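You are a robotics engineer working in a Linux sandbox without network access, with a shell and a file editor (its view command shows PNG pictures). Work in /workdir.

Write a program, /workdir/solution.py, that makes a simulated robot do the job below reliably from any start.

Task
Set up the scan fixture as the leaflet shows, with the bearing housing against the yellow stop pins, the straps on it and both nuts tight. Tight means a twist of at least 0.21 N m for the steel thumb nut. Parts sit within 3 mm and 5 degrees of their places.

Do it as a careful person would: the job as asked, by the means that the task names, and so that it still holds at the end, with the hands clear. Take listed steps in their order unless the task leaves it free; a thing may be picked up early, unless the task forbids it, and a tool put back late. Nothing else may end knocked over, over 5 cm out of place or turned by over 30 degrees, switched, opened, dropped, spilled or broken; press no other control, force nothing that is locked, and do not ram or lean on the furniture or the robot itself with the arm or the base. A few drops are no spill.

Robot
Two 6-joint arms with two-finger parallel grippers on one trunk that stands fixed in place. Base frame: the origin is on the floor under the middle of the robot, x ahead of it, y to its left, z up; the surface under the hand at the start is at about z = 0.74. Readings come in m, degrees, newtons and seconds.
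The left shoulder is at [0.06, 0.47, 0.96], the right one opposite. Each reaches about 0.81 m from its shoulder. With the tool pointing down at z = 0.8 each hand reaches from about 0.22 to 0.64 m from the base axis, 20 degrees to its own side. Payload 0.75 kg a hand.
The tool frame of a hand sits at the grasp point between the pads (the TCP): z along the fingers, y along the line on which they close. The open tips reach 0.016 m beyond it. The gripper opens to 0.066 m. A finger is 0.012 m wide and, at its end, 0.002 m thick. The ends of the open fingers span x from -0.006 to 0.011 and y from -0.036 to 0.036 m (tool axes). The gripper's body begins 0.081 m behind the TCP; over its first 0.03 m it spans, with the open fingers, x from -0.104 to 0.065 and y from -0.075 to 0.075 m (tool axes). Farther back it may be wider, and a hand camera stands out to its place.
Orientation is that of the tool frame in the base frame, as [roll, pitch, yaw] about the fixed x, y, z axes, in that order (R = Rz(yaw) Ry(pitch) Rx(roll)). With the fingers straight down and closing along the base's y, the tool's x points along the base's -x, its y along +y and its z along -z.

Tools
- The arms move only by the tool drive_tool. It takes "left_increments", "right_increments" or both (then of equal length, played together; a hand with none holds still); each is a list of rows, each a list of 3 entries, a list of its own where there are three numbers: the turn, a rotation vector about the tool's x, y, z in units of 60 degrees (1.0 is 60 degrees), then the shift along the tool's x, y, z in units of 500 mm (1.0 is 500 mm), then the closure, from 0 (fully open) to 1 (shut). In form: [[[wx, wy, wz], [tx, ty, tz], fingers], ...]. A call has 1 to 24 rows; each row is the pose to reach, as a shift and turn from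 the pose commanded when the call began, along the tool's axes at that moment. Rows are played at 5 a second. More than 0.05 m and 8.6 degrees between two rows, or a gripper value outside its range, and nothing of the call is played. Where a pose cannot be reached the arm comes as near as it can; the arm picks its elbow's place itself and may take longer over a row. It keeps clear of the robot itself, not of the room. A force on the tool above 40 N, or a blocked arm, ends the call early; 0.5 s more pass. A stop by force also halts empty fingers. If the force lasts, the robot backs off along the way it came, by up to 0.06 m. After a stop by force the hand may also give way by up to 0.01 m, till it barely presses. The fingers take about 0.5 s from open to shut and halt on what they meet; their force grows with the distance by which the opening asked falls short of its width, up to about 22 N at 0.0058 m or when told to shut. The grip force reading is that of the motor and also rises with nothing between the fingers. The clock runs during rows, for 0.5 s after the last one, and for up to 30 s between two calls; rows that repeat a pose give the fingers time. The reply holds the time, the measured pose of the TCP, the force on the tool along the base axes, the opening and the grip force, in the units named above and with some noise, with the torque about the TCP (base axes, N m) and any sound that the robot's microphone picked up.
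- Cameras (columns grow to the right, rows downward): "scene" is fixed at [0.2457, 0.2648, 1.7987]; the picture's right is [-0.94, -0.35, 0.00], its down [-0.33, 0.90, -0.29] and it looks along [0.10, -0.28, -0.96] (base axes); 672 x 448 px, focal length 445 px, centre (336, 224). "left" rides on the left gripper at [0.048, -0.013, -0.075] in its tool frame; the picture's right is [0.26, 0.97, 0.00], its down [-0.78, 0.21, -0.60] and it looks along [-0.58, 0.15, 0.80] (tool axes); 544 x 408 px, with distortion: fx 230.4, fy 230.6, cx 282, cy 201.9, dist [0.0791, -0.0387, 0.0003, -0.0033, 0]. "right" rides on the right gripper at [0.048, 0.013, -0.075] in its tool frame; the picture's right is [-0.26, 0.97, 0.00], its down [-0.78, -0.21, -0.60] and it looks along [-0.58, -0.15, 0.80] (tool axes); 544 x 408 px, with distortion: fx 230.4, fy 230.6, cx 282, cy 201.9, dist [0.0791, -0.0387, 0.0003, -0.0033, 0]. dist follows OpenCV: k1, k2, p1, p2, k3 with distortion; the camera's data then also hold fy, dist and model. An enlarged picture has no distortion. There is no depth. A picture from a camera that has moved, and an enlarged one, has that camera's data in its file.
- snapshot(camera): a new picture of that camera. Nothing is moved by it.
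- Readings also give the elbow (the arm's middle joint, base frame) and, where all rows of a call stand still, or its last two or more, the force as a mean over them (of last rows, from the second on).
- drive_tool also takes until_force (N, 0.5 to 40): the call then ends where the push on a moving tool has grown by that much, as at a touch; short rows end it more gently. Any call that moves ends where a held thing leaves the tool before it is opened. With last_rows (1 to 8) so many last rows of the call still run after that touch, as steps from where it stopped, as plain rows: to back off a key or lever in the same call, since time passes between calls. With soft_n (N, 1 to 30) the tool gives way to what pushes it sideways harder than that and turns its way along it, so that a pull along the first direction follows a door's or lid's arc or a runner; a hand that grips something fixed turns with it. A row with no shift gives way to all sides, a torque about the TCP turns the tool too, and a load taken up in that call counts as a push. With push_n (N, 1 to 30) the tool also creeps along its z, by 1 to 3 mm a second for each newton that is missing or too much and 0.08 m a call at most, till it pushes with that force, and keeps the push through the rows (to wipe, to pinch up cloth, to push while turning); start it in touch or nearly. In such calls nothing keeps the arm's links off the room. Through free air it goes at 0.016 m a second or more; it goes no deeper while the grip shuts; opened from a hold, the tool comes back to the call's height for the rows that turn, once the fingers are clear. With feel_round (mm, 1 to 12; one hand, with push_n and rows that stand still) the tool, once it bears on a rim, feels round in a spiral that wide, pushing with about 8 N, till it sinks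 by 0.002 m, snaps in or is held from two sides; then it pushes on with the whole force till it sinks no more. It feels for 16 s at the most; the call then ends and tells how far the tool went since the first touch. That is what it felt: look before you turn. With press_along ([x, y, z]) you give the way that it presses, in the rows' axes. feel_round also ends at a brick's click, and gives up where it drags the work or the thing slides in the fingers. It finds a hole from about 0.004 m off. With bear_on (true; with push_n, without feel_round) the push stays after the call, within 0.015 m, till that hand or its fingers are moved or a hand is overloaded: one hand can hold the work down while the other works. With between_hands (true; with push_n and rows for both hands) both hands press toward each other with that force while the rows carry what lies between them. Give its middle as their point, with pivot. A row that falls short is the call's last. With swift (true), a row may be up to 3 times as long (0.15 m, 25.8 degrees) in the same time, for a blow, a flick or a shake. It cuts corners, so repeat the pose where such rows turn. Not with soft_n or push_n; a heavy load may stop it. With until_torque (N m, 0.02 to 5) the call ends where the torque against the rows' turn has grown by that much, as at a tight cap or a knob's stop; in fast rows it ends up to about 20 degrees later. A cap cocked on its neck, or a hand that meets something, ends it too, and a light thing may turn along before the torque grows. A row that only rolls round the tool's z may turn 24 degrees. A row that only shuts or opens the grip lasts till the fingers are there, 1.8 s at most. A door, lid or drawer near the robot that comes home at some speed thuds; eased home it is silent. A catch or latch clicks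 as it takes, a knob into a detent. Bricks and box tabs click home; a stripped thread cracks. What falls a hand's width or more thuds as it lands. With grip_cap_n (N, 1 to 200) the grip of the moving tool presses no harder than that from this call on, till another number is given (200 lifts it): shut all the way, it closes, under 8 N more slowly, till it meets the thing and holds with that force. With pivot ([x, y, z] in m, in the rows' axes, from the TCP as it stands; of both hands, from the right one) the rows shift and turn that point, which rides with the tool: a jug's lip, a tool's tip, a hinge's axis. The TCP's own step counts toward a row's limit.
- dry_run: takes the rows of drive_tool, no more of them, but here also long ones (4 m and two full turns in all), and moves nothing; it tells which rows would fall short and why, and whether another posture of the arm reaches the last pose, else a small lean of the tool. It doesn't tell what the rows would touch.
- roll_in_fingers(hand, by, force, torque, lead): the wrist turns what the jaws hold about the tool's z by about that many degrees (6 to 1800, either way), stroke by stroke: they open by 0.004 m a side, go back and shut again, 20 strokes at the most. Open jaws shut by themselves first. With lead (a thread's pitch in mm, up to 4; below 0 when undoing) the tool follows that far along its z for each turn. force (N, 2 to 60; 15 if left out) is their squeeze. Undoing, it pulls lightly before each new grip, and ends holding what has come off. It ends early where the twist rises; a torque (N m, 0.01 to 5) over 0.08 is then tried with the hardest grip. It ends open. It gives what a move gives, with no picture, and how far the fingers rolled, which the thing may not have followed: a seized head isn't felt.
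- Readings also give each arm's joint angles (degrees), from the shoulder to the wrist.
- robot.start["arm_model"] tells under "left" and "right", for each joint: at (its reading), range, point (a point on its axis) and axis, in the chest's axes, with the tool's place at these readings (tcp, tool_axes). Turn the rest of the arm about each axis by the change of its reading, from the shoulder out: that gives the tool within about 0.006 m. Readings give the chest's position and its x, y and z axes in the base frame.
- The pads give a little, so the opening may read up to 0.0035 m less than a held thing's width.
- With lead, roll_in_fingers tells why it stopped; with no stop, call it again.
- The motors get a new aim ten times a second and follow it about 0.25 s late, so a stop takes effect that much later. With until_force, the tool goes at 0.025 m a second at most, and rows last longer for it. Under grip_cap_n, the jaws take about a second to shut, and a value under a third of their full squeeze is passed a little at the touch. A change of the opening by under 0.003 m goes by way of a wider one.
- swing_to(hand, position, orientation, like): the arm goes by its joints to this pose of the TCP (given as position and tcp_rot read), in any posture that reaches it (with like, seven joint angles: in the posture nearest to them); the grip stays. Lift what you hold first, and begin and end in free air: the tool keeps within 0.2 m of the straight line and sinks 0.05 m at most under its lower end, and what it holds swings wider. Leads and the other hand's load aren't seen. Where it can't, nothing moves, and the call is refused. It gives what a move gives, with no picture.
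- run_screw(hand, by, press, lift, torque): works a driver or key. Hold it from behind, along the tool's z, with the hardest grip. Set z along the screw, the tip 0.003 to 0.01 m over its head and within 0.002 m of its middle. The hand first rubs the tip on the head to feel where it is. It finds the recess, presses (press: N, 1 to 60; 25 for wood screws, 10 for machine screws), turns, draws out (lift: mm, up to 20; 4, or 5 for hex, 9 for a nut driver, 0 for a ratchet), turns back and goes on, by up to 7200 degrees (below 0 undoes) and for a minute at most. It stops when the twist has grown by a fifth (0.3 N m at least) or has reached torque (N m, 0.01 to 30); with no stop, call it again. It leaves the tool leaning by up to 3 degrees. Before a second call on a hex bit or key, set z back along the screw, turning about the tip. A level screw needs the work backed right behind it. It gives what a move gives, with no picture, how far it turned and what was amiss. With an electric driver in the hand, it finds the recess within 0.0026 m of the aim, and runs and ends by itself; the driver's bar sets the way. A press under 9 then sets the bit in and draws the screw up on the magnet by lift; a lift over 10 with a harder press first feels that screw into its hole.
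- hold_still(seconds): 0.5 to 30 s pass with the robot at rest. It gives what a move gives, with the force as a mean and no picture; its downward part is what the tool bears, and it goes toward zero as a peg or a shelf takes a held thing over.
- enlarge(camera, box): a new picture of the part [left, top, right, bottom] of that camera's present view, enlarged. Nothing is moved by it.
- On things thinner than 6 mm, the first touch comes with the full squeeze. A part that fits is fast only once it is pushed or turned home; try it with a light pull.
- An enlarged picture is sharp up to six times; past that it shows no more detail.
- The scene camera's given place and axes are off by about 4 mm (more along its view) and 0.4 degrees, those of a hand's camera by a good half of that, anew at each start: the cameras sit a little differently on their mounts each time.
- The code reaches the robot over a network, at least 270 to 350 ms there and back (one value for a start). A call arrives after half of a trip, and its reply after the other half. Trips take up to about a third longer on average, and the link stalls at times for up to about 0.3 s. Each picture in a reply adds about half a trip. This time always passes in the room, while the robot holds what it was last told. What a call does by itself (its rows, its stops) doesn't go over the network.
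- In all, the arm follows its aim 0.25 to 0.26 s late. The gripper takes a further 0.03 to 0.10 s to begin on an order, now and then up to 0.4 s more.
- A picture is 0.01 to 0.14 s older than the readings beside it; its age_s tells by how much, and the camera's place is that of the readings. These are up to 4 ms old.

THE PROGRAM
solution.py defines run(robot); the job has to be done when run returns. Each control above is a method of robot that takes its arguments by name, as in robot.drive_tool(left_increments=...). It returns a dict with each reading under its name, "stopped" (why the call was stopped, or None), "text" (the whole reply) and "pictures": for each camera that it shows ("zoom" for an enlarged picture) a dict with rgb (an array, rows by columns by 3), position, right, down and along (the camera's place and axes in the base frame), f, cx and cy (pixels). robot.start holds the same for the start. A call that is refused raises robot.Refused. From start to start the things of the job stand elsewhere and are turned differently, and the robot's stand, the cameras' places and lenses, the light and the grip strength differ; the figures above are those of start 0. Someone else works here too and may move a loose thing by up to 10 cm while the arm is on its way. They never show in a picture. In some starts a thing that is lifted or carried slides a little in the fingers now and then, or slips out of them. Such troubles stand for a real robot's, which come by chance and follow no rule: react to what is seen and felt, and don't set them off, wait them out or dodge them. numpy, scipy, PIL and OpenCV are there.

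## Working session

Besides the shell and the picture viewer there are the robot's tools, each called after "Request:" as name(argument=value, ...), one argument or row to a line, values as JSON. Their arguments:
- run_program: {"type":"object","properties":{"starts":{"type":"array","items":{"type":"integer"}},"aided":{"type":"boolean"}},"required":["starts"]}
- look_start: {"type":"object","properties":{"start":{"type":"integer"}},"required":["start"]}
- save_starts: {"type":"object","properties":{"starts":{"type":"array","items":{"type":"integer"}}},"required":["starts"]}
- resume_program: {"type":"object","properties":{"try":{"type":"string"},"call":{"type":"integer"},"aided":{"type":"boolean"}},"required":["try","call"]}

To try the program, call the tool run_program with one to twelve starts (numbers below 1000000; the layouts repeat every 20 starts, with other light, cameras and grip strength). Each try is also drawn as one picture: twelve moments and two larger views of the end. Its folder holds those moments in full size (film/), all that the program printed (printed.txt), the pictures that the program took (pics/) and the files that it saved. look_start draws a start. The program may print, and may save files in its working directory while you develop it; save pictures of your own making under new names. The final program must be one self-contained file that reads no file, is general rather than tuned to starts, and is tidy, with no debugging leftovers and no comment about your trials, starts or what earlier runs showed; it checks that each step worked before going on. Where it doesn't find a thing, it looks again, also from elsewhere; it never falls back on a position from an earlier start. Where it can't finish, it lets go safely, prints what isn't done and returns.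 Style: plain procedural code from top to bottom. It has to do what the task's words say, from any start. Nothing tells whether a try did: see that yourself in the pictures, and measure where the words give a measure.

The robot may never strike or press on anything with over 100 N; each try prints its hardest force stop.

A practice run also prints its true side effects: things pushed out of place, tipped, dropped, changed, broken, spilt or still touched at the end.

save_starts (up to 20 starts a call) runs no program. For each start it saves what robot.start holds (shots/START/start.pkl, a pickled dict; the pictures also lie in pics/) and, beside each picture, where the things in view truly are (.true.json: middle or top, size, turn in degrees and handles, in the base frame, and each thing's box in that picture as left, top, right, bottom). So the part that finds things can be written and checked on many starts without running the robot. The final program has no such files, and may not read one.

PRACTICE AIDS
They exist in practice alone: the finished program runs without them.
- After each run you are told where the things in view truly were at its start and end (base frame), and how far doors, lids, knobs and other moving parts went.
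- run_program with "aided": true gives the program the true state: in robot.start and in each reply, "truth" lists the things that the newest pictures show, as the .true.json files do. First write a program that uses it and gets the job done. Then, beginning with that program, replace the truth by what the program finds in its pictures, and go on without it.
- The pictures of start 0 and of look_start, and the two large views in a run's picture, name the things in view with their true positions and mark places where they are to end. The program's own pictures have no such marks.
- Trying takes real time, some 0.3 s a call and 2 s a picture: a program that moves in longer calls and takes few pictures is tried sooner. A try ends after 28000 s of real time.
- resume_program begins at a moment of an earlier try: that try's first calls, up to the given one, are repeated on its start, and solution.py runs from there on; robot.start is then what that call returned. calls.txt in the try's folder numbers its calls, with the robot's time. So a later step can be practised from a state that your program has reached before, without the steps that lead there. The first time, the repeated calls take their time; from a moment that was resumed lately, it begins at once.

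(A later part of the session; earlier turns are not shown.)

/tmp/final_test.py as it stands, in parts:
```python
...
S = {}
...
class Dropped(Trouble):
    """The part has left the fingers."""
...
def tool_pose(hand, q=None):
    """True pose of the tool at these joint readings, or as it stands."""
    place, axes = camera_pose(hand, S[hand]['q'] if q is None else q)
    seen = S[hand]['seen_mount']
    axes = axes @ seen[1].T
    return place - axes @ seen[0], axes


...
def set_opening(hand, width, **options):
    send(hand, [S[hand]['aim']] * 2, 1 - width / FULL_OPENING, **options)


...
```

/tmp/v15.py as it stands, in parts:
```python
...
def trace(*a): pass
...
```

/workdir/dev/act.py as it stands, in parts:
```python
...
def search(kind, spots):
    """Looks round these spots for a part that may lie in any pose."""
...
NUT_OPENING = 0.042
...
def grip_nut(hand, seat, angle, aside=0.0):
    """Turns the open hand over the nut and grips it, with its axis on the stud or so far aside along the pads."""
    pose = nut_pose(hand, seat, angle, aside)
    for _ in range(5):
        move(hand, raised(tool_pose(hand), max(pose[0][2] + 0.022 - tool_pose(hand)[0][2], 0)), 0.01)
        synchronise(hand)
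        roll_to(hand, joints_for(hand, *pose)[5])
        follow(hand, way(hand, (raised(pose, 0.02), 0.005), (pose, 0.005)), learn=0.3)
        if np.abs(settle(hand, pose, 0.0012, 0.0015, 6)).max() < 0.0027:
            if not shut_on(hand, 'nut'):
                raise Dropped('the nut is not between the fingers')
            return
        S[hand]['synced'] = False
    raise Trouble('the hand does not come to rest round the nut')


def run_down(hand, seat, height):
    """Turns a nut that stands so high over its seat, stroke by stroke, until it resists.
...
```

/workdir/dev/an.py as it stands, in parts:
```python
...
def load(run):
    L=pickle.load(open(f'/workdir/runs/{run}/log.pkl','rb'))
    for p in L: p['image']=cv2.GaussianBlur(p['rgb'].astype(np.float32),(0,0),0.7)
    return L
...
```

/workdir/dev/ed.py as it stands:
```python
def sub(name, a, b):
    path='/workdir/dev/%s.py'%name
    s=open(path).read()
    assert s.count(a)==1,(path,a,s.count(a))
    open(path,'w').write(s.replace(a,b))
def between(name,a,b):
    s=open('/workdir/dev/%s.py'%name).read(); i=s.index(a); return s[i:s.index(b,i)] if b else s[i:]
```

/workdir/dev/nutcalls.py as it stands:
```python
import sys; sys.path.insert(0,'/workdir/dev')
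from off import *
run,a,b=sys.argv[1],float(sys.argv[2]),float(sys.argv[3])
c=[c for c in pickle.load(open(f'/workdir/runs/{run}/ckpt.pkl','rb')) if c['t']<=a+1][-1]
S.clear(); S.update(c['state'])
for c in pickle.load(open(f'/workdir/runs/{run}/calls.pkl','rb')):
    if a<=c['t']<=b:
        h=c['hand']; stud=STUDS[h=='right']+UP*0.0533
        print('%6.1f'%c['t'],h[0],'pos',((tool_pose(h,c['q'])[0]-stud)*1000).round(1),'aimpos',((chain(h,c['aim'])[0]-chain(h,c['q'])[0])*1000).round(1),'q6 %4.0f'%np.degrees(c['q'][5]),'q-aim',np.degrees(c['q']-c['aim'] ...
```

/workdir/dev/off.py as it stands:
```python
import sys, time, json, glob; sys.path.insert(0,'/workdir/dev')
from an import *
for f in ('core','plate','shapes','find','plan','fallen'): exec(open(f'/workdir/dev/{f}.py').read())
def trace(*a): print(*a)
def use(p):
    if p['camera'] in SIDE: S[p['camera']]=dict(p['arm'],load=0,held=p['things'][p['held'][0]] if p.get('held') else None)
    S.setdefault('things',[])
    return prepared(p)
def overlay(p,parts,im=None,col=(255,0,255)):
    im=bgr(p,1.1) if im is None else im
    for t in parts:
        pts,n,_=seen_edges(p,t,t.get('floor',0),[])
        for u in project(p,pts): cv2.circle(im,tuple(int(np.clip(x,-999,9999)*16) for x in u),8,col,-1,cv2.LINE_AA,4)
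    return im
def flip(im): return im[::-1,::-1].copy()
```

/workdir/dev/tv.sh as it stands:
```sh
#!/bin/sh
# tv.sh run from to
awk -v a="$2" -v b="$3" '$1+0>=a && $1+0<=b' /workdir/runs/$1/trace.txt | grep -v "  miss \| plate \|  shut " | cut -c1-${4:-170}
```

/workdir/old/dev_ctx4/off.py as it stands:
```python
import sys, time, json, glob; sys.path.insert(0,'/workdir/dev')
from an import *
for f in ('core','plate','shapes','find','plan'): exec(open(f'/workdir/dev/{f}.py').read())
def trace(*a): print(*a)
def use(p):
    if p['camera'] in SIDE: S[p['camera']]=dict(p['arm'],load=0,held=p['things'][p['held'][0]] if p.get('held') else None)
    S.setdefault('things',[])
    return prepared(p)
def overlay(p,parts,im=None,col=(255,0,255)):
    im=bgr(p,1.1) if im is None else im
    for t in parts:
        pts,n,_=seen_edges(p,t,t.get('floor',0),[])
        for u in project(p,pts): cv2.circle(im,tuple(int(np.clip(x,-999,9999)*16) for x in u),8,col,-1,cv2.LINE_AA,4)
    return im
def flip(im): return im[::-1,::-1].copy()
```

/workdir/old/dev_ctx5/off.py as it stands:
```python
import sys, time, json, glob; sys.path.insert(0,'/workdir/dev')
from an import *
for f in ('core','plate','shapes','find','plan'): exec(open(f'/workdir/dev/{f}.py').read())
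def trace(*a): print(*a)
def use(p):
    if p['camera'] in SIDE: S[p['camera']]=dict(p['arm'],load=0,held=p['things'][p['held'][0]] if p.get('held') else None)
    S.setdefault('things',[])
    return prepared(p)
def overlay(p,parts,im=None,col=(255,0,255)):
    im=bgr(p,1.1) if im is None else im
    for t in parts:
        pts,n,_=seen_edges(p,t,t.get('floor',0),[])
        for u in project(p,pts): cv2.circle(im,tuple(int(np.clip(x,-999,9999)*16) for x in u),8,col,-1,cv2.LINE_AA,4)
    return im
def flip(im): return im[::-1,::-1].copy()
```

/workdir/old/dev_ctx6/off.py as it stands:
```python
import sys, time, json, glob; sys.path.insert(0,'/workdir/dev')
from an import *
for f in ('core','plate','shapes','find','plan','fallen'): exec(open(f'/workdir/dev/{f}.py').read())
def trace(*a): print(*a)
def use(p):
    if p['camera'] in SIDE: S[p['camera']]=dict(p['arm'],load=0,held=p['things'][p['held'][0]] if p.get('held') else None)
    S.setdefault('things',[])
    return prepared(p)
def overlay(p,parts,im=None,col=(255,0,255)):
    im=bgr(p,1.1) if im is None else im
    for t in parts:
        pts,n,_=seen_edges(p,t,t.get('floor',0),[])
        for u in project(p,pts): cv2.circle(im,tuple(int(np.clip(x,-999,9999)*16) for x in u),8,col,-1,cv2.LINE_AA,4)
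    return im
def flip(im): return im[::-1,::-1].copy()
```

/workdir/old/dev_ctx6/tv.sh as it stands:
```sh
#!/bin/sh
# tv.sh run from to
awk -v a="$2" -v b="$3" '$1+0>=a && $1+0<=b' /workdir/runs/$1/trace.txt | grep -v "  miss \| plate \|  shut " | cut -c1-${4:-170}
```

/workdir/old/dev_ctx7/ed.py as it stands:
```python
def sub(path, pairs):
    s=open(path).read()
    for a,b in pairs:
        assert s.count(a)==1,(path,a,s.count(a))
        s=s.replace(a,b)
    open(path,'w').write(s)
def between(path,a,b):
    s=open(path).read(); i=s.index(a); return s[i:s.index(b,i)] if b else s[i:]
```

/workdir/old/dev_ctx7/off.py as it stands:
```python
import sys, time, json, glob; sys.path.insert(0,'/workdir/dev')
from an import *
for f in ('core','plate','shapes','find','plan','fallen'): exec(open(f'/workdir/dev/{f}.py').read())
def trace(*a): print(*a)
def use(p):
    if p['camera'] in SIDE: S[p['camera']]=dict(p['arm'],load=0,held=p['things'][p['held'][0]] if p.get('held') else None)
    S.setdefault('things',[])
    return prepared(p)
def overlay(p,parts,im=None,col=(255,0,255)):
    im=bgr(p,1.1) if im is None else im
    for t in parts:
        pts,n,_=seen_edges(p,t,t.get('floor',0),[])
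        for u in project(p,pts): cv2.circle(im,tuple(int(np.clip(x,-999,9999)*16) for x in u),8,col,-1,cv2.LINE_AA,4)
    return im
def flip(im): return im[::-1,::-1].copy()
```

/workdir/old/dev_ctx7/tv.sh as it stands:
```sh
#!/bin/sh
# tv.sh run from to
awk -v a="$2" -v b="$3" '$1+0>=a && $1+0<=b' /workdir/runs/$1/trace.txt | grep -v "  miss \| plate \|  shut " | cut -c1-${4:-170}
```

```bash
cd /workdir && python dev/nutcalls.py 023_start120 965 1010 | cut -c1-220; awk '$1>965 && $1<1010' runs/023_start120/trace.txt | cut -c1-200; echo; python - <<'E'
import pickle, numpy as np
for c in pickle.load(open('/workdir/runs/023_start112/calls.pkl','rb')):
    if 726<c['t']<746: print(round(c['t'],1), c['hand'], np.degrees(c['q']).round(1), np.degrees(c['q']-c['aim']).round(1), c['force'], c['torque'], c['load'])
E
sed -n '/checkpoint 18 tighten/,$p' runs/023_start123/trace.txt | grep -n "sits\|SITS" | head -4
```

```text
 965.5 l pos [-0.9  0.  24.1] aimpos [ 2.8 -2.4 12.7] q6  145 q-aim [-0.01  1.11  0.25 -0.01  0.12 -0.31] bias [-0.08 -0.07 -0.07 -0.14  0.11] F [5.2, -3.5, 0.5] op 41.4
 966.7 l pos [ 0.7  1.2 22.6] aimpos [ 1.3 -3.6 14.3] q6  145 q-aim [-0.13  1.19  0.38 -0.18 -0.22 -0.26] bias [-0.07 -0.05 -0.09 -0.11  0.16] F [-7.8, 6.6, -0.3] op 26.8
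 973.5 l pos [ 0.1  1.4 21.7] aimpos [ 1.6 -3.1 15.1] q6 -149 q-aim [-0.14  1.11  0.7   0.02 -0.55  0.38] bias [-0.07 -0.05 -0.09 -0.11  0.16] F [3.7, -2.9, 0.0] op 26.4
 974.9 l pos [-0.3  2.7 20.5] aimpos [ 2.  -4.4 16.3] q6 -149 q-aim [-0.16  1.05  1.07 -0.17 -0.59  0.28] bias [-0.07 -0.05 -0.09 -0.11  0.16] F [9.1, -6.5, -0.6] op 41.6
 976.7 l pos [-0.7  2.7 46.7] aimpos [ 3.3 -4.1 21.1] q6 -149 q-aim [-0.06  1.71  0.68 -0.13 -0.01 -0.2 ] bias [-0.07 -0.05 -0.09 -0.11  0.16] F [-4.3, 3.5, -3.0] op 41.6
 981.5 l pos [-0.   1.3 48.9] aimpos [ 2.9 -3.4 19. ] q6  145 q-aim [-0.05  1.69  0.32 -0.08  0.15 -0.6 ] bias [-0.07 -0.05 -0.09 -0.11  0.16] F [-0.7, 1.1, -2.4] op 41.6
 983.9 l pos [-0.1  0.6 23.2] aimpos [ 1.4 -4.  13.3] q6  145 q-aim [-0.15  1.41 -0.22 -0.18  0.42 -0.15] bias [-0.07 -0.05 -0.09 -0.11  0.16] F [-1.0, 1.9, -0.1] op 41.6
 985.6 l pos [-0.1  3.  17.1] aimpos [ 1.4 -6.4 19.4] q6  145 q-aim [-0.31  1.41  0.96 -0.26 -0.48 -0.11] bias [-0.08  0.05 -0.24 -0.14  0.29] F [-10.2, 9.4, -0.3] op 26.5
 992.1 l pos [-1.6  1.3 16.8] aimpos [ 2.8 -3.9 19.7] q6 -149 q-aim [-0.12  1.55  0.73 -0.03 -0.46  0.34] bias [-0.08  0.05 -0.24 -0.14  0.29] F [10.9, -9.2, 0.9] op 26.5
 993.5 l pos [-2.3  1.8 17.1] aimpos [ 3.5 -4.5 19.5] q6 -149 q-aim [-0.11  1.62  0.53 -0.05 -0.02  0.19] bias [-0.08  0.05 -0.24 -0.14  0.29] F [0.0, 1.3, -2.2] op 41.4
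 995.4 l pos [-1.4  1.5 47. ] aimpos [ 1.9 -3.9 20.6] q6 -149 q-aim [-0.12  1.72  0.56 -0.16 -0.25 -0.11] bias [-0.08  0.05 -0.24 -0.14  0.29] F [10.7, -8.7, -0.2] op 41.4
1000.2 l pos [-1.9  0.9 45.2] aimpos [ 2.7 -4.1 22.5] q6  145 q-aim [-0.09  1.5   1.35 -0.17 -0.72 -0.59] bias [-0.08  0.05 -0.24 -0.14  0.29] F [13.8, -10.2, -1.0] op 41.4
1002.6 l pos [ 0.2  0.4 23. ] aimpos [ 1.9 -2.9 13.4] q6  145 q-aim [-0.04  1.44 -0.26 -0.2   0.37 -0.12] bias [-0.08  0.05 -0.24 -0.14  0.29] F [-1.0, 1.0, 0.5] op 41.4
1003.8 l pos [ 1.1  0.5 22.9] aimpos [ 1.  -3.  13.5] q6  146 q-aim [-0.13  1.43 -0.22 -0.12  0.14 -0.02] bias [-0.08  0.13 -0.36 -0.18  0.36] F [-1.6, 1.4, -0.2] op 26.8
1009.0 l pos [-0.6  0.9 21.9] aimpos [ 1.4 -3.4 14.5] q6   -4 q-aim [ -0.17   1.29   0.22  -0.01  -0.1  144.96] bias [-0.08  0.13 -0.36 -0.18  0.36] F [3.6, -2.2, 0.1] op 26.8
 965.5    miss [-0.73 -0.11 -0.37]
 966.7    shut 26.8
 973.5    stroke -149 0.08 0.0264 [ 0.11  1.37 21.74]
 983.9    miss [ 0.07  0.46 -0.88]
 985.6    shut 26.5
 992.1    stroke -149 0.15 0.0265 [-1.6   1.26 16.81]
1002.6    miss [ 0.32  0.23 -0.67]
1003.8    shut 26.8
1009.0 stopped left stopped in row 11 (left hand): the torque grew by the amount asked; the commanded pose is now the measured one
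1009.0    stroke -4 -0.32 0.0268 [-0.58  0.86 21.93]

726.6 left [ 16.8  59.   45.2  10.5  46.2 -15.4] [ 0.1  1.4  0.2 -0.2  0.  -0.1] [8.0, -2.1, 0.6] [0.05, 0.1, -0.09] 0.0
730.3 left [ 16.9  62.2  45.2  10.9  43.1 -15.9] [ 0.1  1.2  0.2 -0.3  0.3  0.1] [5.1, -2.3, 0.3] [0.06, 0.09, -0.07] 0.0
731.7 left [ 16.8  62.3  45.7  11.2  43.1 -16.1] [ 0.1  1.2  0.6 -0.1  0.2 -0. ] [-8.7, 2.1, 1.4] [-0.11, -0.09, 0.06] 0.0
733.5 left [ 16.8  62.3  45.7  11.4  43.  -16.4] [ 0.1  1.2  0.6  0.1  0.1 -0.3] [3.5, -1.5, 0.7] [0.24, 0.14, 0.13] 0.0
735.3 left [ 16.8  62.1  45.5  11.1  43.5 -16. ] [ 0.   3.   0.6 -0.2  0.3  0.1] [7.4, -2.0, -7.9] [-0.04, -0.05, 0.05] 0.4
737.2 left [ 16.8  60.9  43.2   9.9  51.7 -14.2] [-29.3   4.    8.8  19.2  -6.3 -38.6] [1.9, -1.3, -2.0] [0.05, 0.07, 0.08] 0.4
739.9 left [ 16.7  56.3  30.5   8.8  69.9 -12. ] [ 0.   1.2  3.7  0.  -0.9 -0.6] [-16.9, 5.4, -6.3] [-0.02, -0.12, -0.03] 0.4
744.6 left [46.3 58.9 36.  -8.9 57.8 23.8] [ 0.2  1.9  1.6  0.4 -0.1 -0.5] [9.3, -10.6, -3.6] [0.04, 0.13, -0.04] 0.4
41:1536.1    sits [0.96 0.94 2.92] [-0.54  0.78  0.  ] 0.83
42:1550.2    SITS AGAIN [ 0.52  0.16 -0.02] [-0.25 -0.01  0.  ] 0.73
57:1601.8    sits [0.33 0.65 0.84] [ 0.08 -0.06  0.  ] 0.91
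68:1640.8    sits [ 0.32 -0.1   0.06] [-0.06 -0.06  0.  ] 0.9
```

```bash
cd /workdir && dev/tv.sh 023_start112 615 760 200; ls runs/023_start112/film | head -20; python - <<'E'
import re
for l in open('/workdir/runs/023_start112/calls.txt'):
    m=re.search(r'([0-9.]+) s',l)
    if m and 715<float(m.group(1))<748: print(l[:220].rstrip())
E
ls runs/023_start112/pics | wc -l
```

```text
 617.5    pressed [0.32 0.28 0.21] [-3.8, -2.0, 9.0]
 617.5    in hand [ 0.15 -0.04  0.26] [0.11 0.59 0.  ] 0.9
 617.5    held off [0.58 0.47 0.38]
 622.4    sits [0.39 0.46 0.42] [ 0.01 -0.03  0.  ] 0.94
 622.4 == checkpoint 11 (11, 'housing') call 318
 631.8 not there housing
 635.9 found housing [702.85 243.98 739.92] 0.72
 652.2 search housing [700.   243.98 811.  ] [701.97 244.24 740.87] 0.8
 695.8    closer [702.08 244.07 740.44] [0. 0. 1.] 0.77 
 726.6 take left housing lean 30 at [702.08 244.07 740.44] moved [ 0.63 -0.26 -0.44] 0.82
 737.2 stopped left stopped in row 5 (left hand): the force on the tool passed its limit at 40 N (the readings are from after the stop); the commanded pose is now the measured one
 744.6    in hand [ 0.67  0.01 -0.16] [ 0.03 -0.52 -0.27] 0.78
 750.6    in hand [-0.23  0.09  0.33] [ 0.    0.39 -0.01] 0.76
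 750.6    down [2.02 1.14 1.18] 0.28892432764590564
 755.4    hop [ 0.74 -0.46  1.51] 0.09 [-1.45  0.07 -1.57] [-1.9, 1.0, 4.0]
 759.1    hop [ 1.2  -0.4   1.33] -0.09 [-2.18  0.12 -2.06] [-2.7, 1.5, 4.9]
00_0s.png
01_49s.png
02_103s.png
03_147s.png
04_235s.png
05_364s.png
06_571s.png
07_766s.png
08_968s.png
09_1134s.png
10_1395s.png
11_1681s.png
339 726.6 s drive_tool
340 727.0 s enlarge
341 730.3 s drive_tool
342 731.7 s drive_tool
343 733.5 s drive_tool
344 735.3 s drive_tool
345 737.2 s drive_tool
346 739.9 s drive_tool
347 740.9 s swing_to
348 744.6 s drive_tool
349 745.0 s enlarge
350 747.3 s drive_tool
402
```

View /workdir/runs/023_start112/film.png

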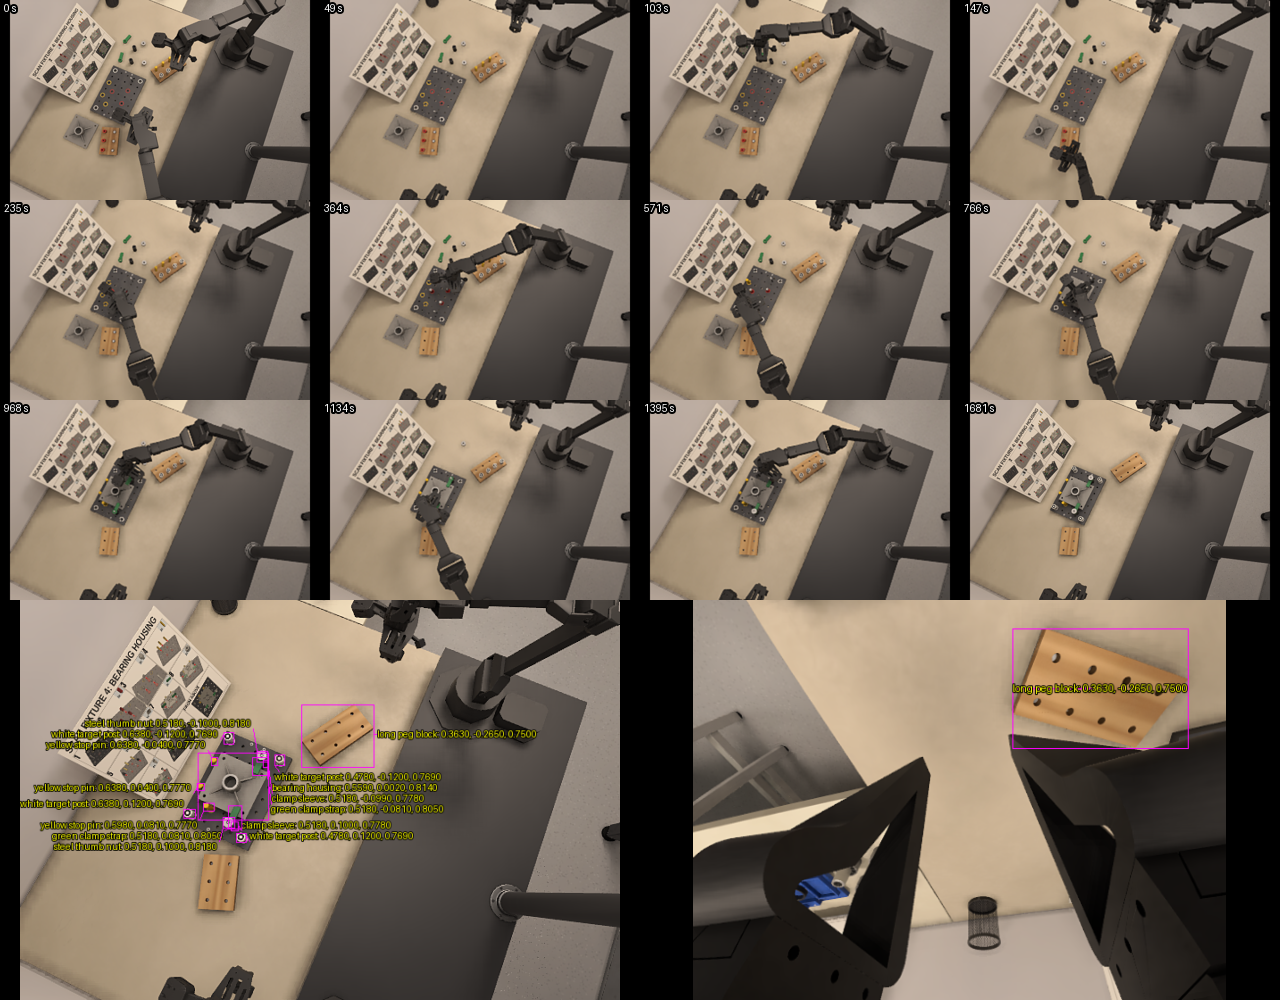

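```bash
cd /workdir/dev && python - <<'E'
from ed import *
sub('act', """                raise Dropped('the nut is not between the fingers')
            return
        S[hand]['synced'] = False
""", """                raise Dropped('the nut is not between the fingers')
            if tool_pose(hand)[0][2] > pose[0][2] - 0.004:
                return
            trace('   SANK')
            set_opening(hand, NUT_OPENING)
        S[hand]['synced'] = False
""")
E
grep -h SOUND ../runs/023_*/trace.txt | cut -c8-120 | sort | uniq -c | sort -rn | head; cat plate.py shapes.py
```

```text
# ---------------------------------------------------------------- pictures

HAND_PICTURE = np.array([544.0, 408.0])


def given_pose(picture):
    u, _, v = np.linalg.svd(np.stack([picture['right'], picture['down'], picture['along']], 1))
    return np.array(picture['position'], float), u @ v


def project(picture, points, pose=None):
    place, axes = picture['pose'] if pose is None else pose
    local = (points - place) @ axes
    depth = np.maximum(local[..., 2], 1e-3)
    x, y = local[..., 0] / depth, local[..., 1] / depth
    if picture.get('dist') is not None:
        k1, k2, p1, p2, k3 = picture['dist']
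        r2 = np.minimum(x * x + y * y, 2.6)
        grow = 1 + r2 * (k1 + r2 * (k2 + r2 * k3))
        x, y = (x * grow + 2 * p1 * x * y + p2 * (r2 + 2 * x * x), y * grow + 2 * p2 * x * y + p1 * (r2 + 2 * y * y))
    return np.stack([picture['cx'] - 0.5 + picture['f'] * x,
                     picture['cy'] - 0.5 + picture.get('fy', picture['f']) * y], -1)


def sample(image, pixels, outside=np.nan):
    """Values of a float image at an array of pixels."""
    grid = np.clip(pixels.reshape(-1, pixels.shape[-2], 2), -9, 9000).astype(np.float32)
    values = cv2.remap(image, grid[..., 0], grid[..., 1], cv2.INTER_LINEAR,
                       borderMode=cv2.BORDER_CONSTANT, borderValue=(outside,) * 4)
    return values.reshape(pixels.shape[:-1] + image.shape[2:])


def level_grid(centre, half, step):
    """Points of a level plane round a centre."""
    x, y = np.meshgrid(np.arange(-half[0], half[0], step), np.arange(-half[1], half[1], step), indexing='ij')
    return centre + np.stack([x, y, 0 * x], -1)


def photograph(camera, box=None):
    robot = S['robot']
    reply = robot.snapshot(camera=camera) if box is None else robot.enlarge(camera=camera, box=box)
    picture = dict(reply['pictures'][camera if box is None else 'zoom'], camera=camera)
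    picture['pose'] = given_pose(picture)
    if camera in SIDE:
        arm = S[camera]
        axes = picture['pose'][1] @ arm['mount'][1].T
        picture['q'] = nominal_joints(camera, picture['pose'][0] - axes @ arm['mount'][0], axes)
        picture['pose'] = camera_pose(camera, picture['q'])
        picture['opening'] = arm['opening']
        if arm['held']:
            arm['held']['pose'] = held_pose(camera)
    trace_picture(picture, reply)
    return prepared(picture)


def close_up(hand, points, margin):
    """An enlarged picture round these points."""
    pose = camera_pose(hand, S[hand]['q'])
    pixels, size = project(S[hand]['lens'], points, pose), HAND_PICTURE
    border = 1.2 * margin * S[hand]['lens']['f'] / np.linalg.norm(points.mean(0) - pose[0])
    half = size / 2 * np.clip(((np.ptp(pixels, axis=0) + 2 * border) / size).max(), 1 / 6, 0.8)
    middle = np.clip((pixels.min(0) + pixels.max(0)) / 2, half, size - half)
    return photograph(hand, [*(middle - half).tolist(), *(middle + half).tolist()])


def prepared(picture):
    picture['image'] = cv2.GaussianBlur(picture['rgb'].astype(np.float32), (0, 0), 0.7)
    picture['bright'] = np.percentile(picture['image'].mean(2), 90)
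    picture['edges'] = np.sqrt(picture['image'] + 4)
    picture['fingers'] = mask_fingers(picture) if picture['camera'] in SIDE else np.zeros(picture['rgb'].shape[:2], bool)
    if picture['camera'] not in SIDE or not S[picture['camera']]['held']:
        picture['edges'][picture['fingers']] = np.nan
    return picture


# ---------------------------------------------------------------- the plate

TABLE = 0.74
RACK = 0.761
PLATE = np.array([0.56, 0.0, 0.756])
PITCH = 0.04
RINGS = {(-2, 3): 'white', (2, 3): 'white', (-2, -3): 'white', (2, -3): 'white', (2, 1): 'yellow', (2, -1): 'yellow',
         (1, 2): 'yellow', (1, 0): 'red', (-1, 1): 'red', (-1, -1): 'red'}
GRID = [(row, column) for row in range(-2, 3) for column in range(-3, 4)]
HOLES = PLATE + PITCH * np.c_[GRID, np.zeros(len(GRID))]
HOLE_MARKS = np.array([RINGS.get(cell, 'plain') for cell in GRID])
HOLE_RADIUS, RING_INNER, RING_OUTER = 0.0043, 0.0096, 0.0129


def circle(count):
    angles = np.linspace(0, 2 * np.pi, count, endpoint=False)
    return np.stack([np.cos(angles), np.sin(angles), 0 * angles], 1)


def disc(half, radius):
    y, x = np.mgrid[-half:half + 1, -half:half + 1]
    return np.clip(radius + 0.5 - np.hypot(x, y), 0, 1).astype(np.float32)


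def shifted(pose, change):
    return pose[0] + change[:3], rot(change[3:6]) @ pose[1]


def plate_marks(picture):
    """Rings and holes that the picture shows, as places in the plate's plane and their kinds."""
    grid = level_grid(PLATE, (0.17, 0.21), 0.001)
    top = sample(picture['image'], project(picture, grid), 0)
    light = np.log(top.max(2) + 12)
    band = disc(16, 12.3) - disc(16, 10.2) > 0.5
    places, kinds = [], []
    for template, least in ((disc(16, 13) - disc(16, 9.5) - 0.6 * disc(16, 4.3), 0.55), (-disc(9, 4.3), 0.7)):
        size = len(template)
        match = cv2.matchTemplate(light, template, cv2.TM_CCOEFF_NORMED)
        for i, j in np.argwhere((match > least) & (match >= cv2.dilate(match, np.ones((15, 15))))):
            place = grid[i + size // 2, j + size // 2]
            if light[i:i + size, j:j + size].std() < 0.05 or any(np.linalg.norm(place - p) < 0.012 for p in places):
                continue
            kind = 'plain'
            if size == len(band):
                red, green, blue = np.median(top[i:i + size, j:j + size][band], 0) + 1
                kind = 'white' if blue > 0.7 * red else 'yellow' if green > 0.55 * red else 'red'
            places.append(place)
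            kinds.append(kind)
    return np.array(places), np.array(kinds)


def match_plate(picture):
    """A rough camera pose from the plate's marks, for a camera that may be off by several degrees."""
    places, kinds = plate_marks(picture)
    if len(places) < 5:
        return None
    eye = picture['pose'][0]
    rays = unit(places - eye)
    unlike = np.where((kinds[:, None] == HOLE_MARKS) | (kinds[:, None] == 'plain'), 0, 1)
    weight = np.where(kinds == 'plain', 1, 2.5)

    def landing(change):
        way, start = rays @ rot(change[3:]).T, eye + change[:3]
        return start + way * ((PLATE[2] - start[2]) / np.minimum(way[:, 2], -0.02))[:, None]

    def gaps(change):
        return np.linalg.norm(landing(change)[:, None] - HOLES, axis=2) + unlike

    def merit(change, width):
        return weight @ np.exp(-(gaps(change).min(1) / width) ** 2)

    tries = []
    for i, j in np.argwhere((kinds[:, None] == HOLE_MARKS) & (kinds[:, None] != 'plain')):
        towards = unit(HOLES[j] - eye)
        swing = np.cross(rays[i], towards)
        if np.linalg.norm(swing) > 0.25:
            continue
        change = max((np.r_[0, 0, 0, rotvec(rot(towards * roll) @ rot(swing))]
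                      for roll in np.radians(np.arange(-10.5, 11, 1.5))), key=lambda c: merit(c, 0.008))
        for limit in (0.012, 0.008, 0.004):
            gap = gaps(change)
            near, partner = gap.min(1) < limit, HOLES[gap.argmin(1)]
            change = least_squares(
                lambda c: np.r_[(landing(c) - partner)[near, :2].ravel() / 0.001, c[:3] / 0.01, c[3:] / 0.08],
                change, loss='soft_l1', max_nfev=8).x
        tries.append((merit(change, 0.003), change))
    best = max(tries, key=lambda t: t[0], default=(0, None))
    return shifted(picture['pose'], best[1]) if best[0] > 8 else None


def fit_plate(picture, pose):
    """Fits the camera pose to the edges of the rings and holes. Returns the pose and its root information."""
    around = circle(24)
    rims = [(hole, kind) for hole, mark in zip(HOLES, HOLE_MARKS) for kind in range(1 if mark == 'plain' else 3)]
    kind = np.repeat([k for _, k in rims], len(around))
    outward = np.tile(around, (len(rims), 1))
    centres = np.repeat([hole for hole, _ in rims], len(around), 0)
    radius = np.array([HOLE_RADIUS, RING_INNER, RING_OUTER])
    sign = np.array([1, 1, -1])[kind]
    light = np.where(picture['fingers'], np.nan, picture['image'].max(2))
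    open_to_view = ~np.any([blocked(centres + outward * (radius[kind][:, None] + margin), pose[0], S['things'])
                            for margin in (-0.0015, 0.0015)], 0)
    steps = np.linspace(-1, 1, 17)
    change = np.zeros(9)

    def rim_pixels(c, push=0.0):
        return project(picture, centres + outward * (radius + c[6:])[kind][:, None] + push, shifted(pose, c))

    for reach in (0.002, 0.0012, 0.001):
        pixels = rim_pixels(change)
        normal = unit(rim_pixels(change, np.cross(UP, outward) * 1e-4) - pixels)[:, ::-1] * [1, -1]
        span = (normal * (rim_pixels(change, outward * reach) - pixels)).sum(1)
        across = normal * (np.sign(span) * np.maximum(np.abs(span), 1.5))[:, None]
        profile = sample(light, pixels[:, None] + across[:, None] * steps[:, None])
        slope = np.nan_to_num((profile[:, 2:] - profile[:, :-2]) * sign[:, None])
        contrast = np.nan_to_num(sign * (profile[:, -2:].mean(1) - profile[:, :2].mean(1)) / (profile.mean(1) + 10))
        good = (slope.argmax(1) % 14 > 0) & (contrast > 0.2) & open_to_view
        if good.sum() < 60:
            return None
        peak = np.maximum(slope - 0.5 * slope.max(1, keepdims=True), 0) + 1e-9
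        edges = pixels + across * (peak @ steps[1:-1] / peak.sum(1))[:, None]
        fit = least_squares(
            lambda c: np.r_[((rim_pixels(c) - edges) * normal).sum(1)[good], c[:3] / 0.02, c[3:6] / 0.05, c[6:] / 0.002],
            change, loss='cauchy', f_scale=0.3, x_scale=np.repeat([0.001, 0.01, 0.001], 3), max_nfev=12)
        change = fit.x
    if (np.abs(fit.fun) < 0.5).sum() < max(80, 0.5 * good.sum()):
        return None
    spread = np.linalg.inv(fit.jac.T @ fit.jac)[:6, :6] * 0.5 ** 2 + np.diag(np.repeat([0.0002, 0.0005], 3) ** 2)
    return shifted(pose, change), np.linalg.cholesky(np.linalg.inv(spread)).T


def pose_gap(first, second):
    return np.r_[first[0] - second[0], cv2.Rodrigues(first[1] @ second[1].T)[0].ravel()]


def learn_from_plate(picture, rough=False):
    """Adds a hand picture of the plate to the arm's calibration, and gives the picture its measured pose."""
    hand, arm = picture['camera'], S[picture['camera']]
    start = match_plate(picture) if rough else picture['pose']
    fit = fit_plate(picture, start) if start else None
    if fit is None:
        return False
    if not rough: trace('plate', hand, pose_gap(fit[0], picture['pose']) * np.repeat([1000, 57.3], 3))
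    view = (picture['q'], gravity_torques(hand, picture['q'])) + fit
    arm['views'] = arm['views'][:6] + arm['views'][6:][-5:] + [view]

    def misses(errors):
        gaps = [weight @ pose_gap(camera_pose(hand, q, errors, torques), pose) for q, torques, pose, weight in arm['views']]
        return np.concatenate(gaps + [gaps[-1], errors / ERROR_PRIOR])

    arm['errors'] = least_squares(misses, arm['errors'], x_scale=ERROR_PRIOR, max_nfev=6).x
    picture['pose'] = fit[0]
    return True



# ---------------------------------------------------------------- the shapes of the parts

def shape(outer, bore=(), marks=(), box=None, lines=(), rough=0.2):
    """A turned body from (radius, height) pairs in mm, over the face on which it sits, with a block (two corners)."""
    outer, bore, marks = (np.reshape(pairs, (-1, 2)) / 1000 for pairs in (outer, bore, marks))
    return dict(outer=outer, bore=bore, marks=marks, box=None if box is None else np.array(box) / 1000,
                lines=np.array(lines) / 1000, rough=rough / 1000, radius=outer[:, 0].max(), foot=outer[0, 1], top=outer[-1, 1])


def ribs_and_holes():
    """The edges of the housing's four ribs and corner holes."""
    rim = circle(16) * 4.35 + [82.1, 0, 5.3]
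    lines = [*zip(rim, np.roll(rim, 1, 0))] + [((23, y, 20.4), (66, y, 7.3)) for y in (-2, 2)]
    return np.vstack([lines @ about_z(angle).T for angle in np.radians([45, 135, 225, 315])])


SHAPES = {
    'post': shape([(3, -11), (4, -10), (4, 0), (8, 0), (8, 22.7), (12, 22.7), (12, 36.8), (11, 37.9)],
                  marks=[(4, 37.9), (9, 37.9)]),
    'pin': shape([(3, -11), (4, -10), (4, 0), (7.6, 0), (7.6, 49.7), (5.7, 51.7)]),
    'standoff': shape([(3, -11), (4, -10), (4, 0), (8.95, 0), (8.95, 25.7)], [(4.25, 14), (4.25, 24.8), (5.3, 25.7)]),
    'sleeve': shape([(10.95, 0), (10.95, 43.8)], [(4.5, 0), (4.5, 43), (5.6, 43.8)]),
    'strap': shape([(12, 0), (12, 9.5)], [(4.55, 0), (4.55, 8.7), (5.6, 9.5)], box=[(8, -8.8, 0), (49.7, 8.8, 8.5)]),
    'housing': shape([(23, 5.3), (23, 39.5), (21.5, 41)], [(16, 0), (16, 41)], box=[(-72, -72, 0), (72, 72, 5.3)],
                     lines=ribs_and_holes()),
    'nut': shape([(7.75, 0), (7.75, 6.1), (13.4, 6.1), (13.4, 16.8)], [(4.7, 0), (4.7, 16.8)], rough=0.27),
    'button': shape([(3, -9), (4, -8), (4, 0), (8, 0), (8, 8.7), (5, 11.8)]),
    'stud': shape([(4, 0), (4, 68), (3, 69)]),
}
SHAPES['boss'] = dict(SHAPES['housing'], box=None, lines=[])

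# A finger in mm, as (x from, x to, thickness, z) in the tool frame, and the blocks of the gripper's body.
FINGER = np.array([(-1.5, 8.5, 2.5, 16), (-6.5, 21, 13, -25), (-11, 31, 26, -52), (-8, 28, 40, -62), (-8, 28, 42, -81)])
FINGERTIP = np.array([(-3.6, 0, 1), (-1.1, 0, 16), (8.5, 0, 16), (8.5, 2.8, 16), (12.4, 6.6, 1)])
BODY = np.array([[(-30, -75, -111), (35, 75, -81)], [(35, -28, -111), (65, 28, -78)], [(-104, -30, -160), (-30, 30, -90)]])


def block(low, high, step):
    """Points that fill a block."""
    spans = [np.linspace(a, b, int(np.ceil(abs(b - a) / step)) + 1) for a, b in zip(low, high)]
    return np.stack(np.meshgrid(*spans), -1).reshape(-1, 3)


def finger_points(opening, margin=0.0):
    """Points of the finger on the tool's +y side, slice by slice from its tip."""
    slices = []
    for z in np.r_[16:-25:-4, -25:-82:-7]:
        low, high, thick = (np.interp(-z, -FINGER[:, 3], FINGER[:, k]) for k in range(3))
        slices.append(block((low - margin, -margin, z + margin), (high + margin, thick + margin, z + margin), 6 - z / 10))
    return [points / 1000 + [0, opening / 2, 0] for points in slices]


def inside(form, points, skin=0.0002):
    """Which points, given in the shape's own frame, lie within it."""
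    radius, height = np.hypot(points[..., 0], points[..., 1]), points[..., 2]
    within = radius < np.interp(height, *form['outer'].T[::-1], left=0, right=0) - skin
    if form['box'] is not None:
        within |= ((points > form['box'][0] + skin) & (points < form['box'][1] - skin)).all(-1)
    if len(form['bore']):
        within &= radius > np.interp(height, *form['bore'].T[::-1], left=0) + skin
    return within


def outline(form, eye):
    """Points on the edges and contours of a shape for an eye in its own frame, and the edges' directions there."""
    points, ways = [], []

    def stroke(start, end):
        count = int(np.clip(np.linalg.norm(end - start) / 0.0015, 1, 64))
        points.append(start + (end - start) * ((np.arange(count) + 0.5) / count)[:, None])
        ways.append(np.tile(unit(end - start), (count, 1)))

    for radius, height in np.vstack([form['outer'], form['bore'][1:], form['marks']]):
        around = circle(int(np.clip(radius * 4000, 12, 60)))
        points.append(around * radius + UP * height)
        ways.append(np.cross(UP, around))
    for (low_radius, low), (high_radius, high) in zip(form['outer'], form['outer'][1:]):
        reach = low_radius + (high_radius - low_radius) * (eye[2] - low) / max(high - low, 1e-6)
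        if high - low > 0.002 and abs(reach) < np.hypot(*eye[:2]):
            for sign in (-1, 1):
                out = about_z(np.arctan2(eye[1], eye[0]) + sign * np.arccos(reach / np.hypot(*eye[:2])))[:, 0]
                stroke(out * low_radius + UP * low, out * high_radius + UP * high)
    if form['box'] is not None:
        for corner in np.ndindex(2, 2, 2):
            for step in np.eye(3, dtype=int)[np.array(corner) == 0]:
                stroke(form['box'][corner, range(3)], form['box'][corner + step, range(3)])
    for start, end in form['lines']:
        stroke(start, end)
    return np.vstack(points), np.vstack(ways)


@functools.cache
def body_points(kind):
    return outline(SHAPES[kind], UP)[0]


def body_of(part):
    return part['pose'][0] + body_points(part['kind']) @ part['pose'][1].T


def floor_under(kind, pose):
    """The height of what a part in this pose rests on."""
    return pose[0][2] + (0 if stands(pose) else (body_points(kind) @ pose[1][2]).min())


def sight_lines(points, eye):
    return points[:, None] + unit(eye - points)[:, None] * np.r_[0.0006, 0.001:0.09:0.0012][:, None]


def behind_fingers(picture, points, gap):
    """Which points of a held part the fingers hide."""
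    offset, axes = S[picture['camera']]['seen_mount']
    local = offset + (points - picture['pose'][0]) @ picture['pose'][1] @ axes.T
    x, y, z = np.moveaxis(sight_lines(local, offset) * 1000, -1, 0)
    low, high, thick = (np.interp(-z, -FINGER[:, 3], FINGER[:, k]) for k in range(3))
    outward = np.abs(y) - gap * 500
    return ((-60 < z) & (z < 17.5) & (low - 1 < x) & (x < high + 1) & (-0.7 < outward) & (outward < thick + 1)).any(1)


def blocked(points, eye, things):
    """Which points are hidden from the eye by these things."""
    rays = sight_lines(points, eye)
    hidden = np.zeros(len(points), bool)
    for thing in things:
        form, (place, axes) = SHAPES[thing['kind']], thing['pose']
        size = form['top'] + (form['radius'] if form['box'] is None else 0.1)
        near = np.linalg.norm(np.cross(place - points, unit(eye - points)), axis=1) < size
        hidden[near] |= inside(form, (rays[near] - place) @ axes).any(1)
    return hidden


def mask_fingers(picture):
    mask = np.zeros(picture['rgb'].shape[:2], np.uint8)
    slices = finger_points(picture['opening'], 1.2)
    for side in (-1, 1):
        for pair in zip(slices, slices[1:]):
            pixels = project(picture, np.vstack(pair) * [1, side, 1], S[picture['camera']]['seen_mount'])
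            cv2.fillConvexPoly(mask, cv2.convexHull(np.clip(pixels, -9000, 9000).astype(np.int32)), 1)
    return mask > 0


def find_fingers(picture):
    """Where the camera truly sits on the hand, from the outline of the dark fingertips, and how well that fits."""
    mount = S[picture['camera']]['mount']
    corners = FINGERTIP / 1000 + [0, picture['opening'] / 2, 0]
    starts, ways = corners[[0, 1, 3]], np.diff(corners, axis=0)[[0, 1, 3]]
    points = (starts + ways * np.linspace(0.08, 0.92, 12)[:, None, None]).reshape(-1, 3)
    points, ways = np.vstack([points, points * [1, -1, 1]]), np.vstack([ways] * 12 + [ways * [-1, 1, -1]] * 12)
    normals = unit(project(picture, points + ways * 0.01, mount) - project(picture, points, mount))[:, ::-1] * [1, -1]
    light = np.log(picture['image'].max(2) + 10)
    draws, shift = np.random.default_rng(0), np.zeros(3)
    for spread, width in ((0.01, 6), (0.003, 3), (0.0015, 1.5), (0.0007, 1), (0.0003, 1)):
        shifts = shift + draws.uniform(-spread, spread, (2000, 3))
        pixels = project(picture, points + shifts[:, None], mount)
        step = np.nan_to_num(sample(light, pixels + normals * width) - sample(light, pixels - normals * width))
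        merit = (step / (np.abs(step) + 0.5)).mean(1)
        shift = shifts[merit.argmax()]
    return merit.max(), (mount[0] - shift, mount[1])
```

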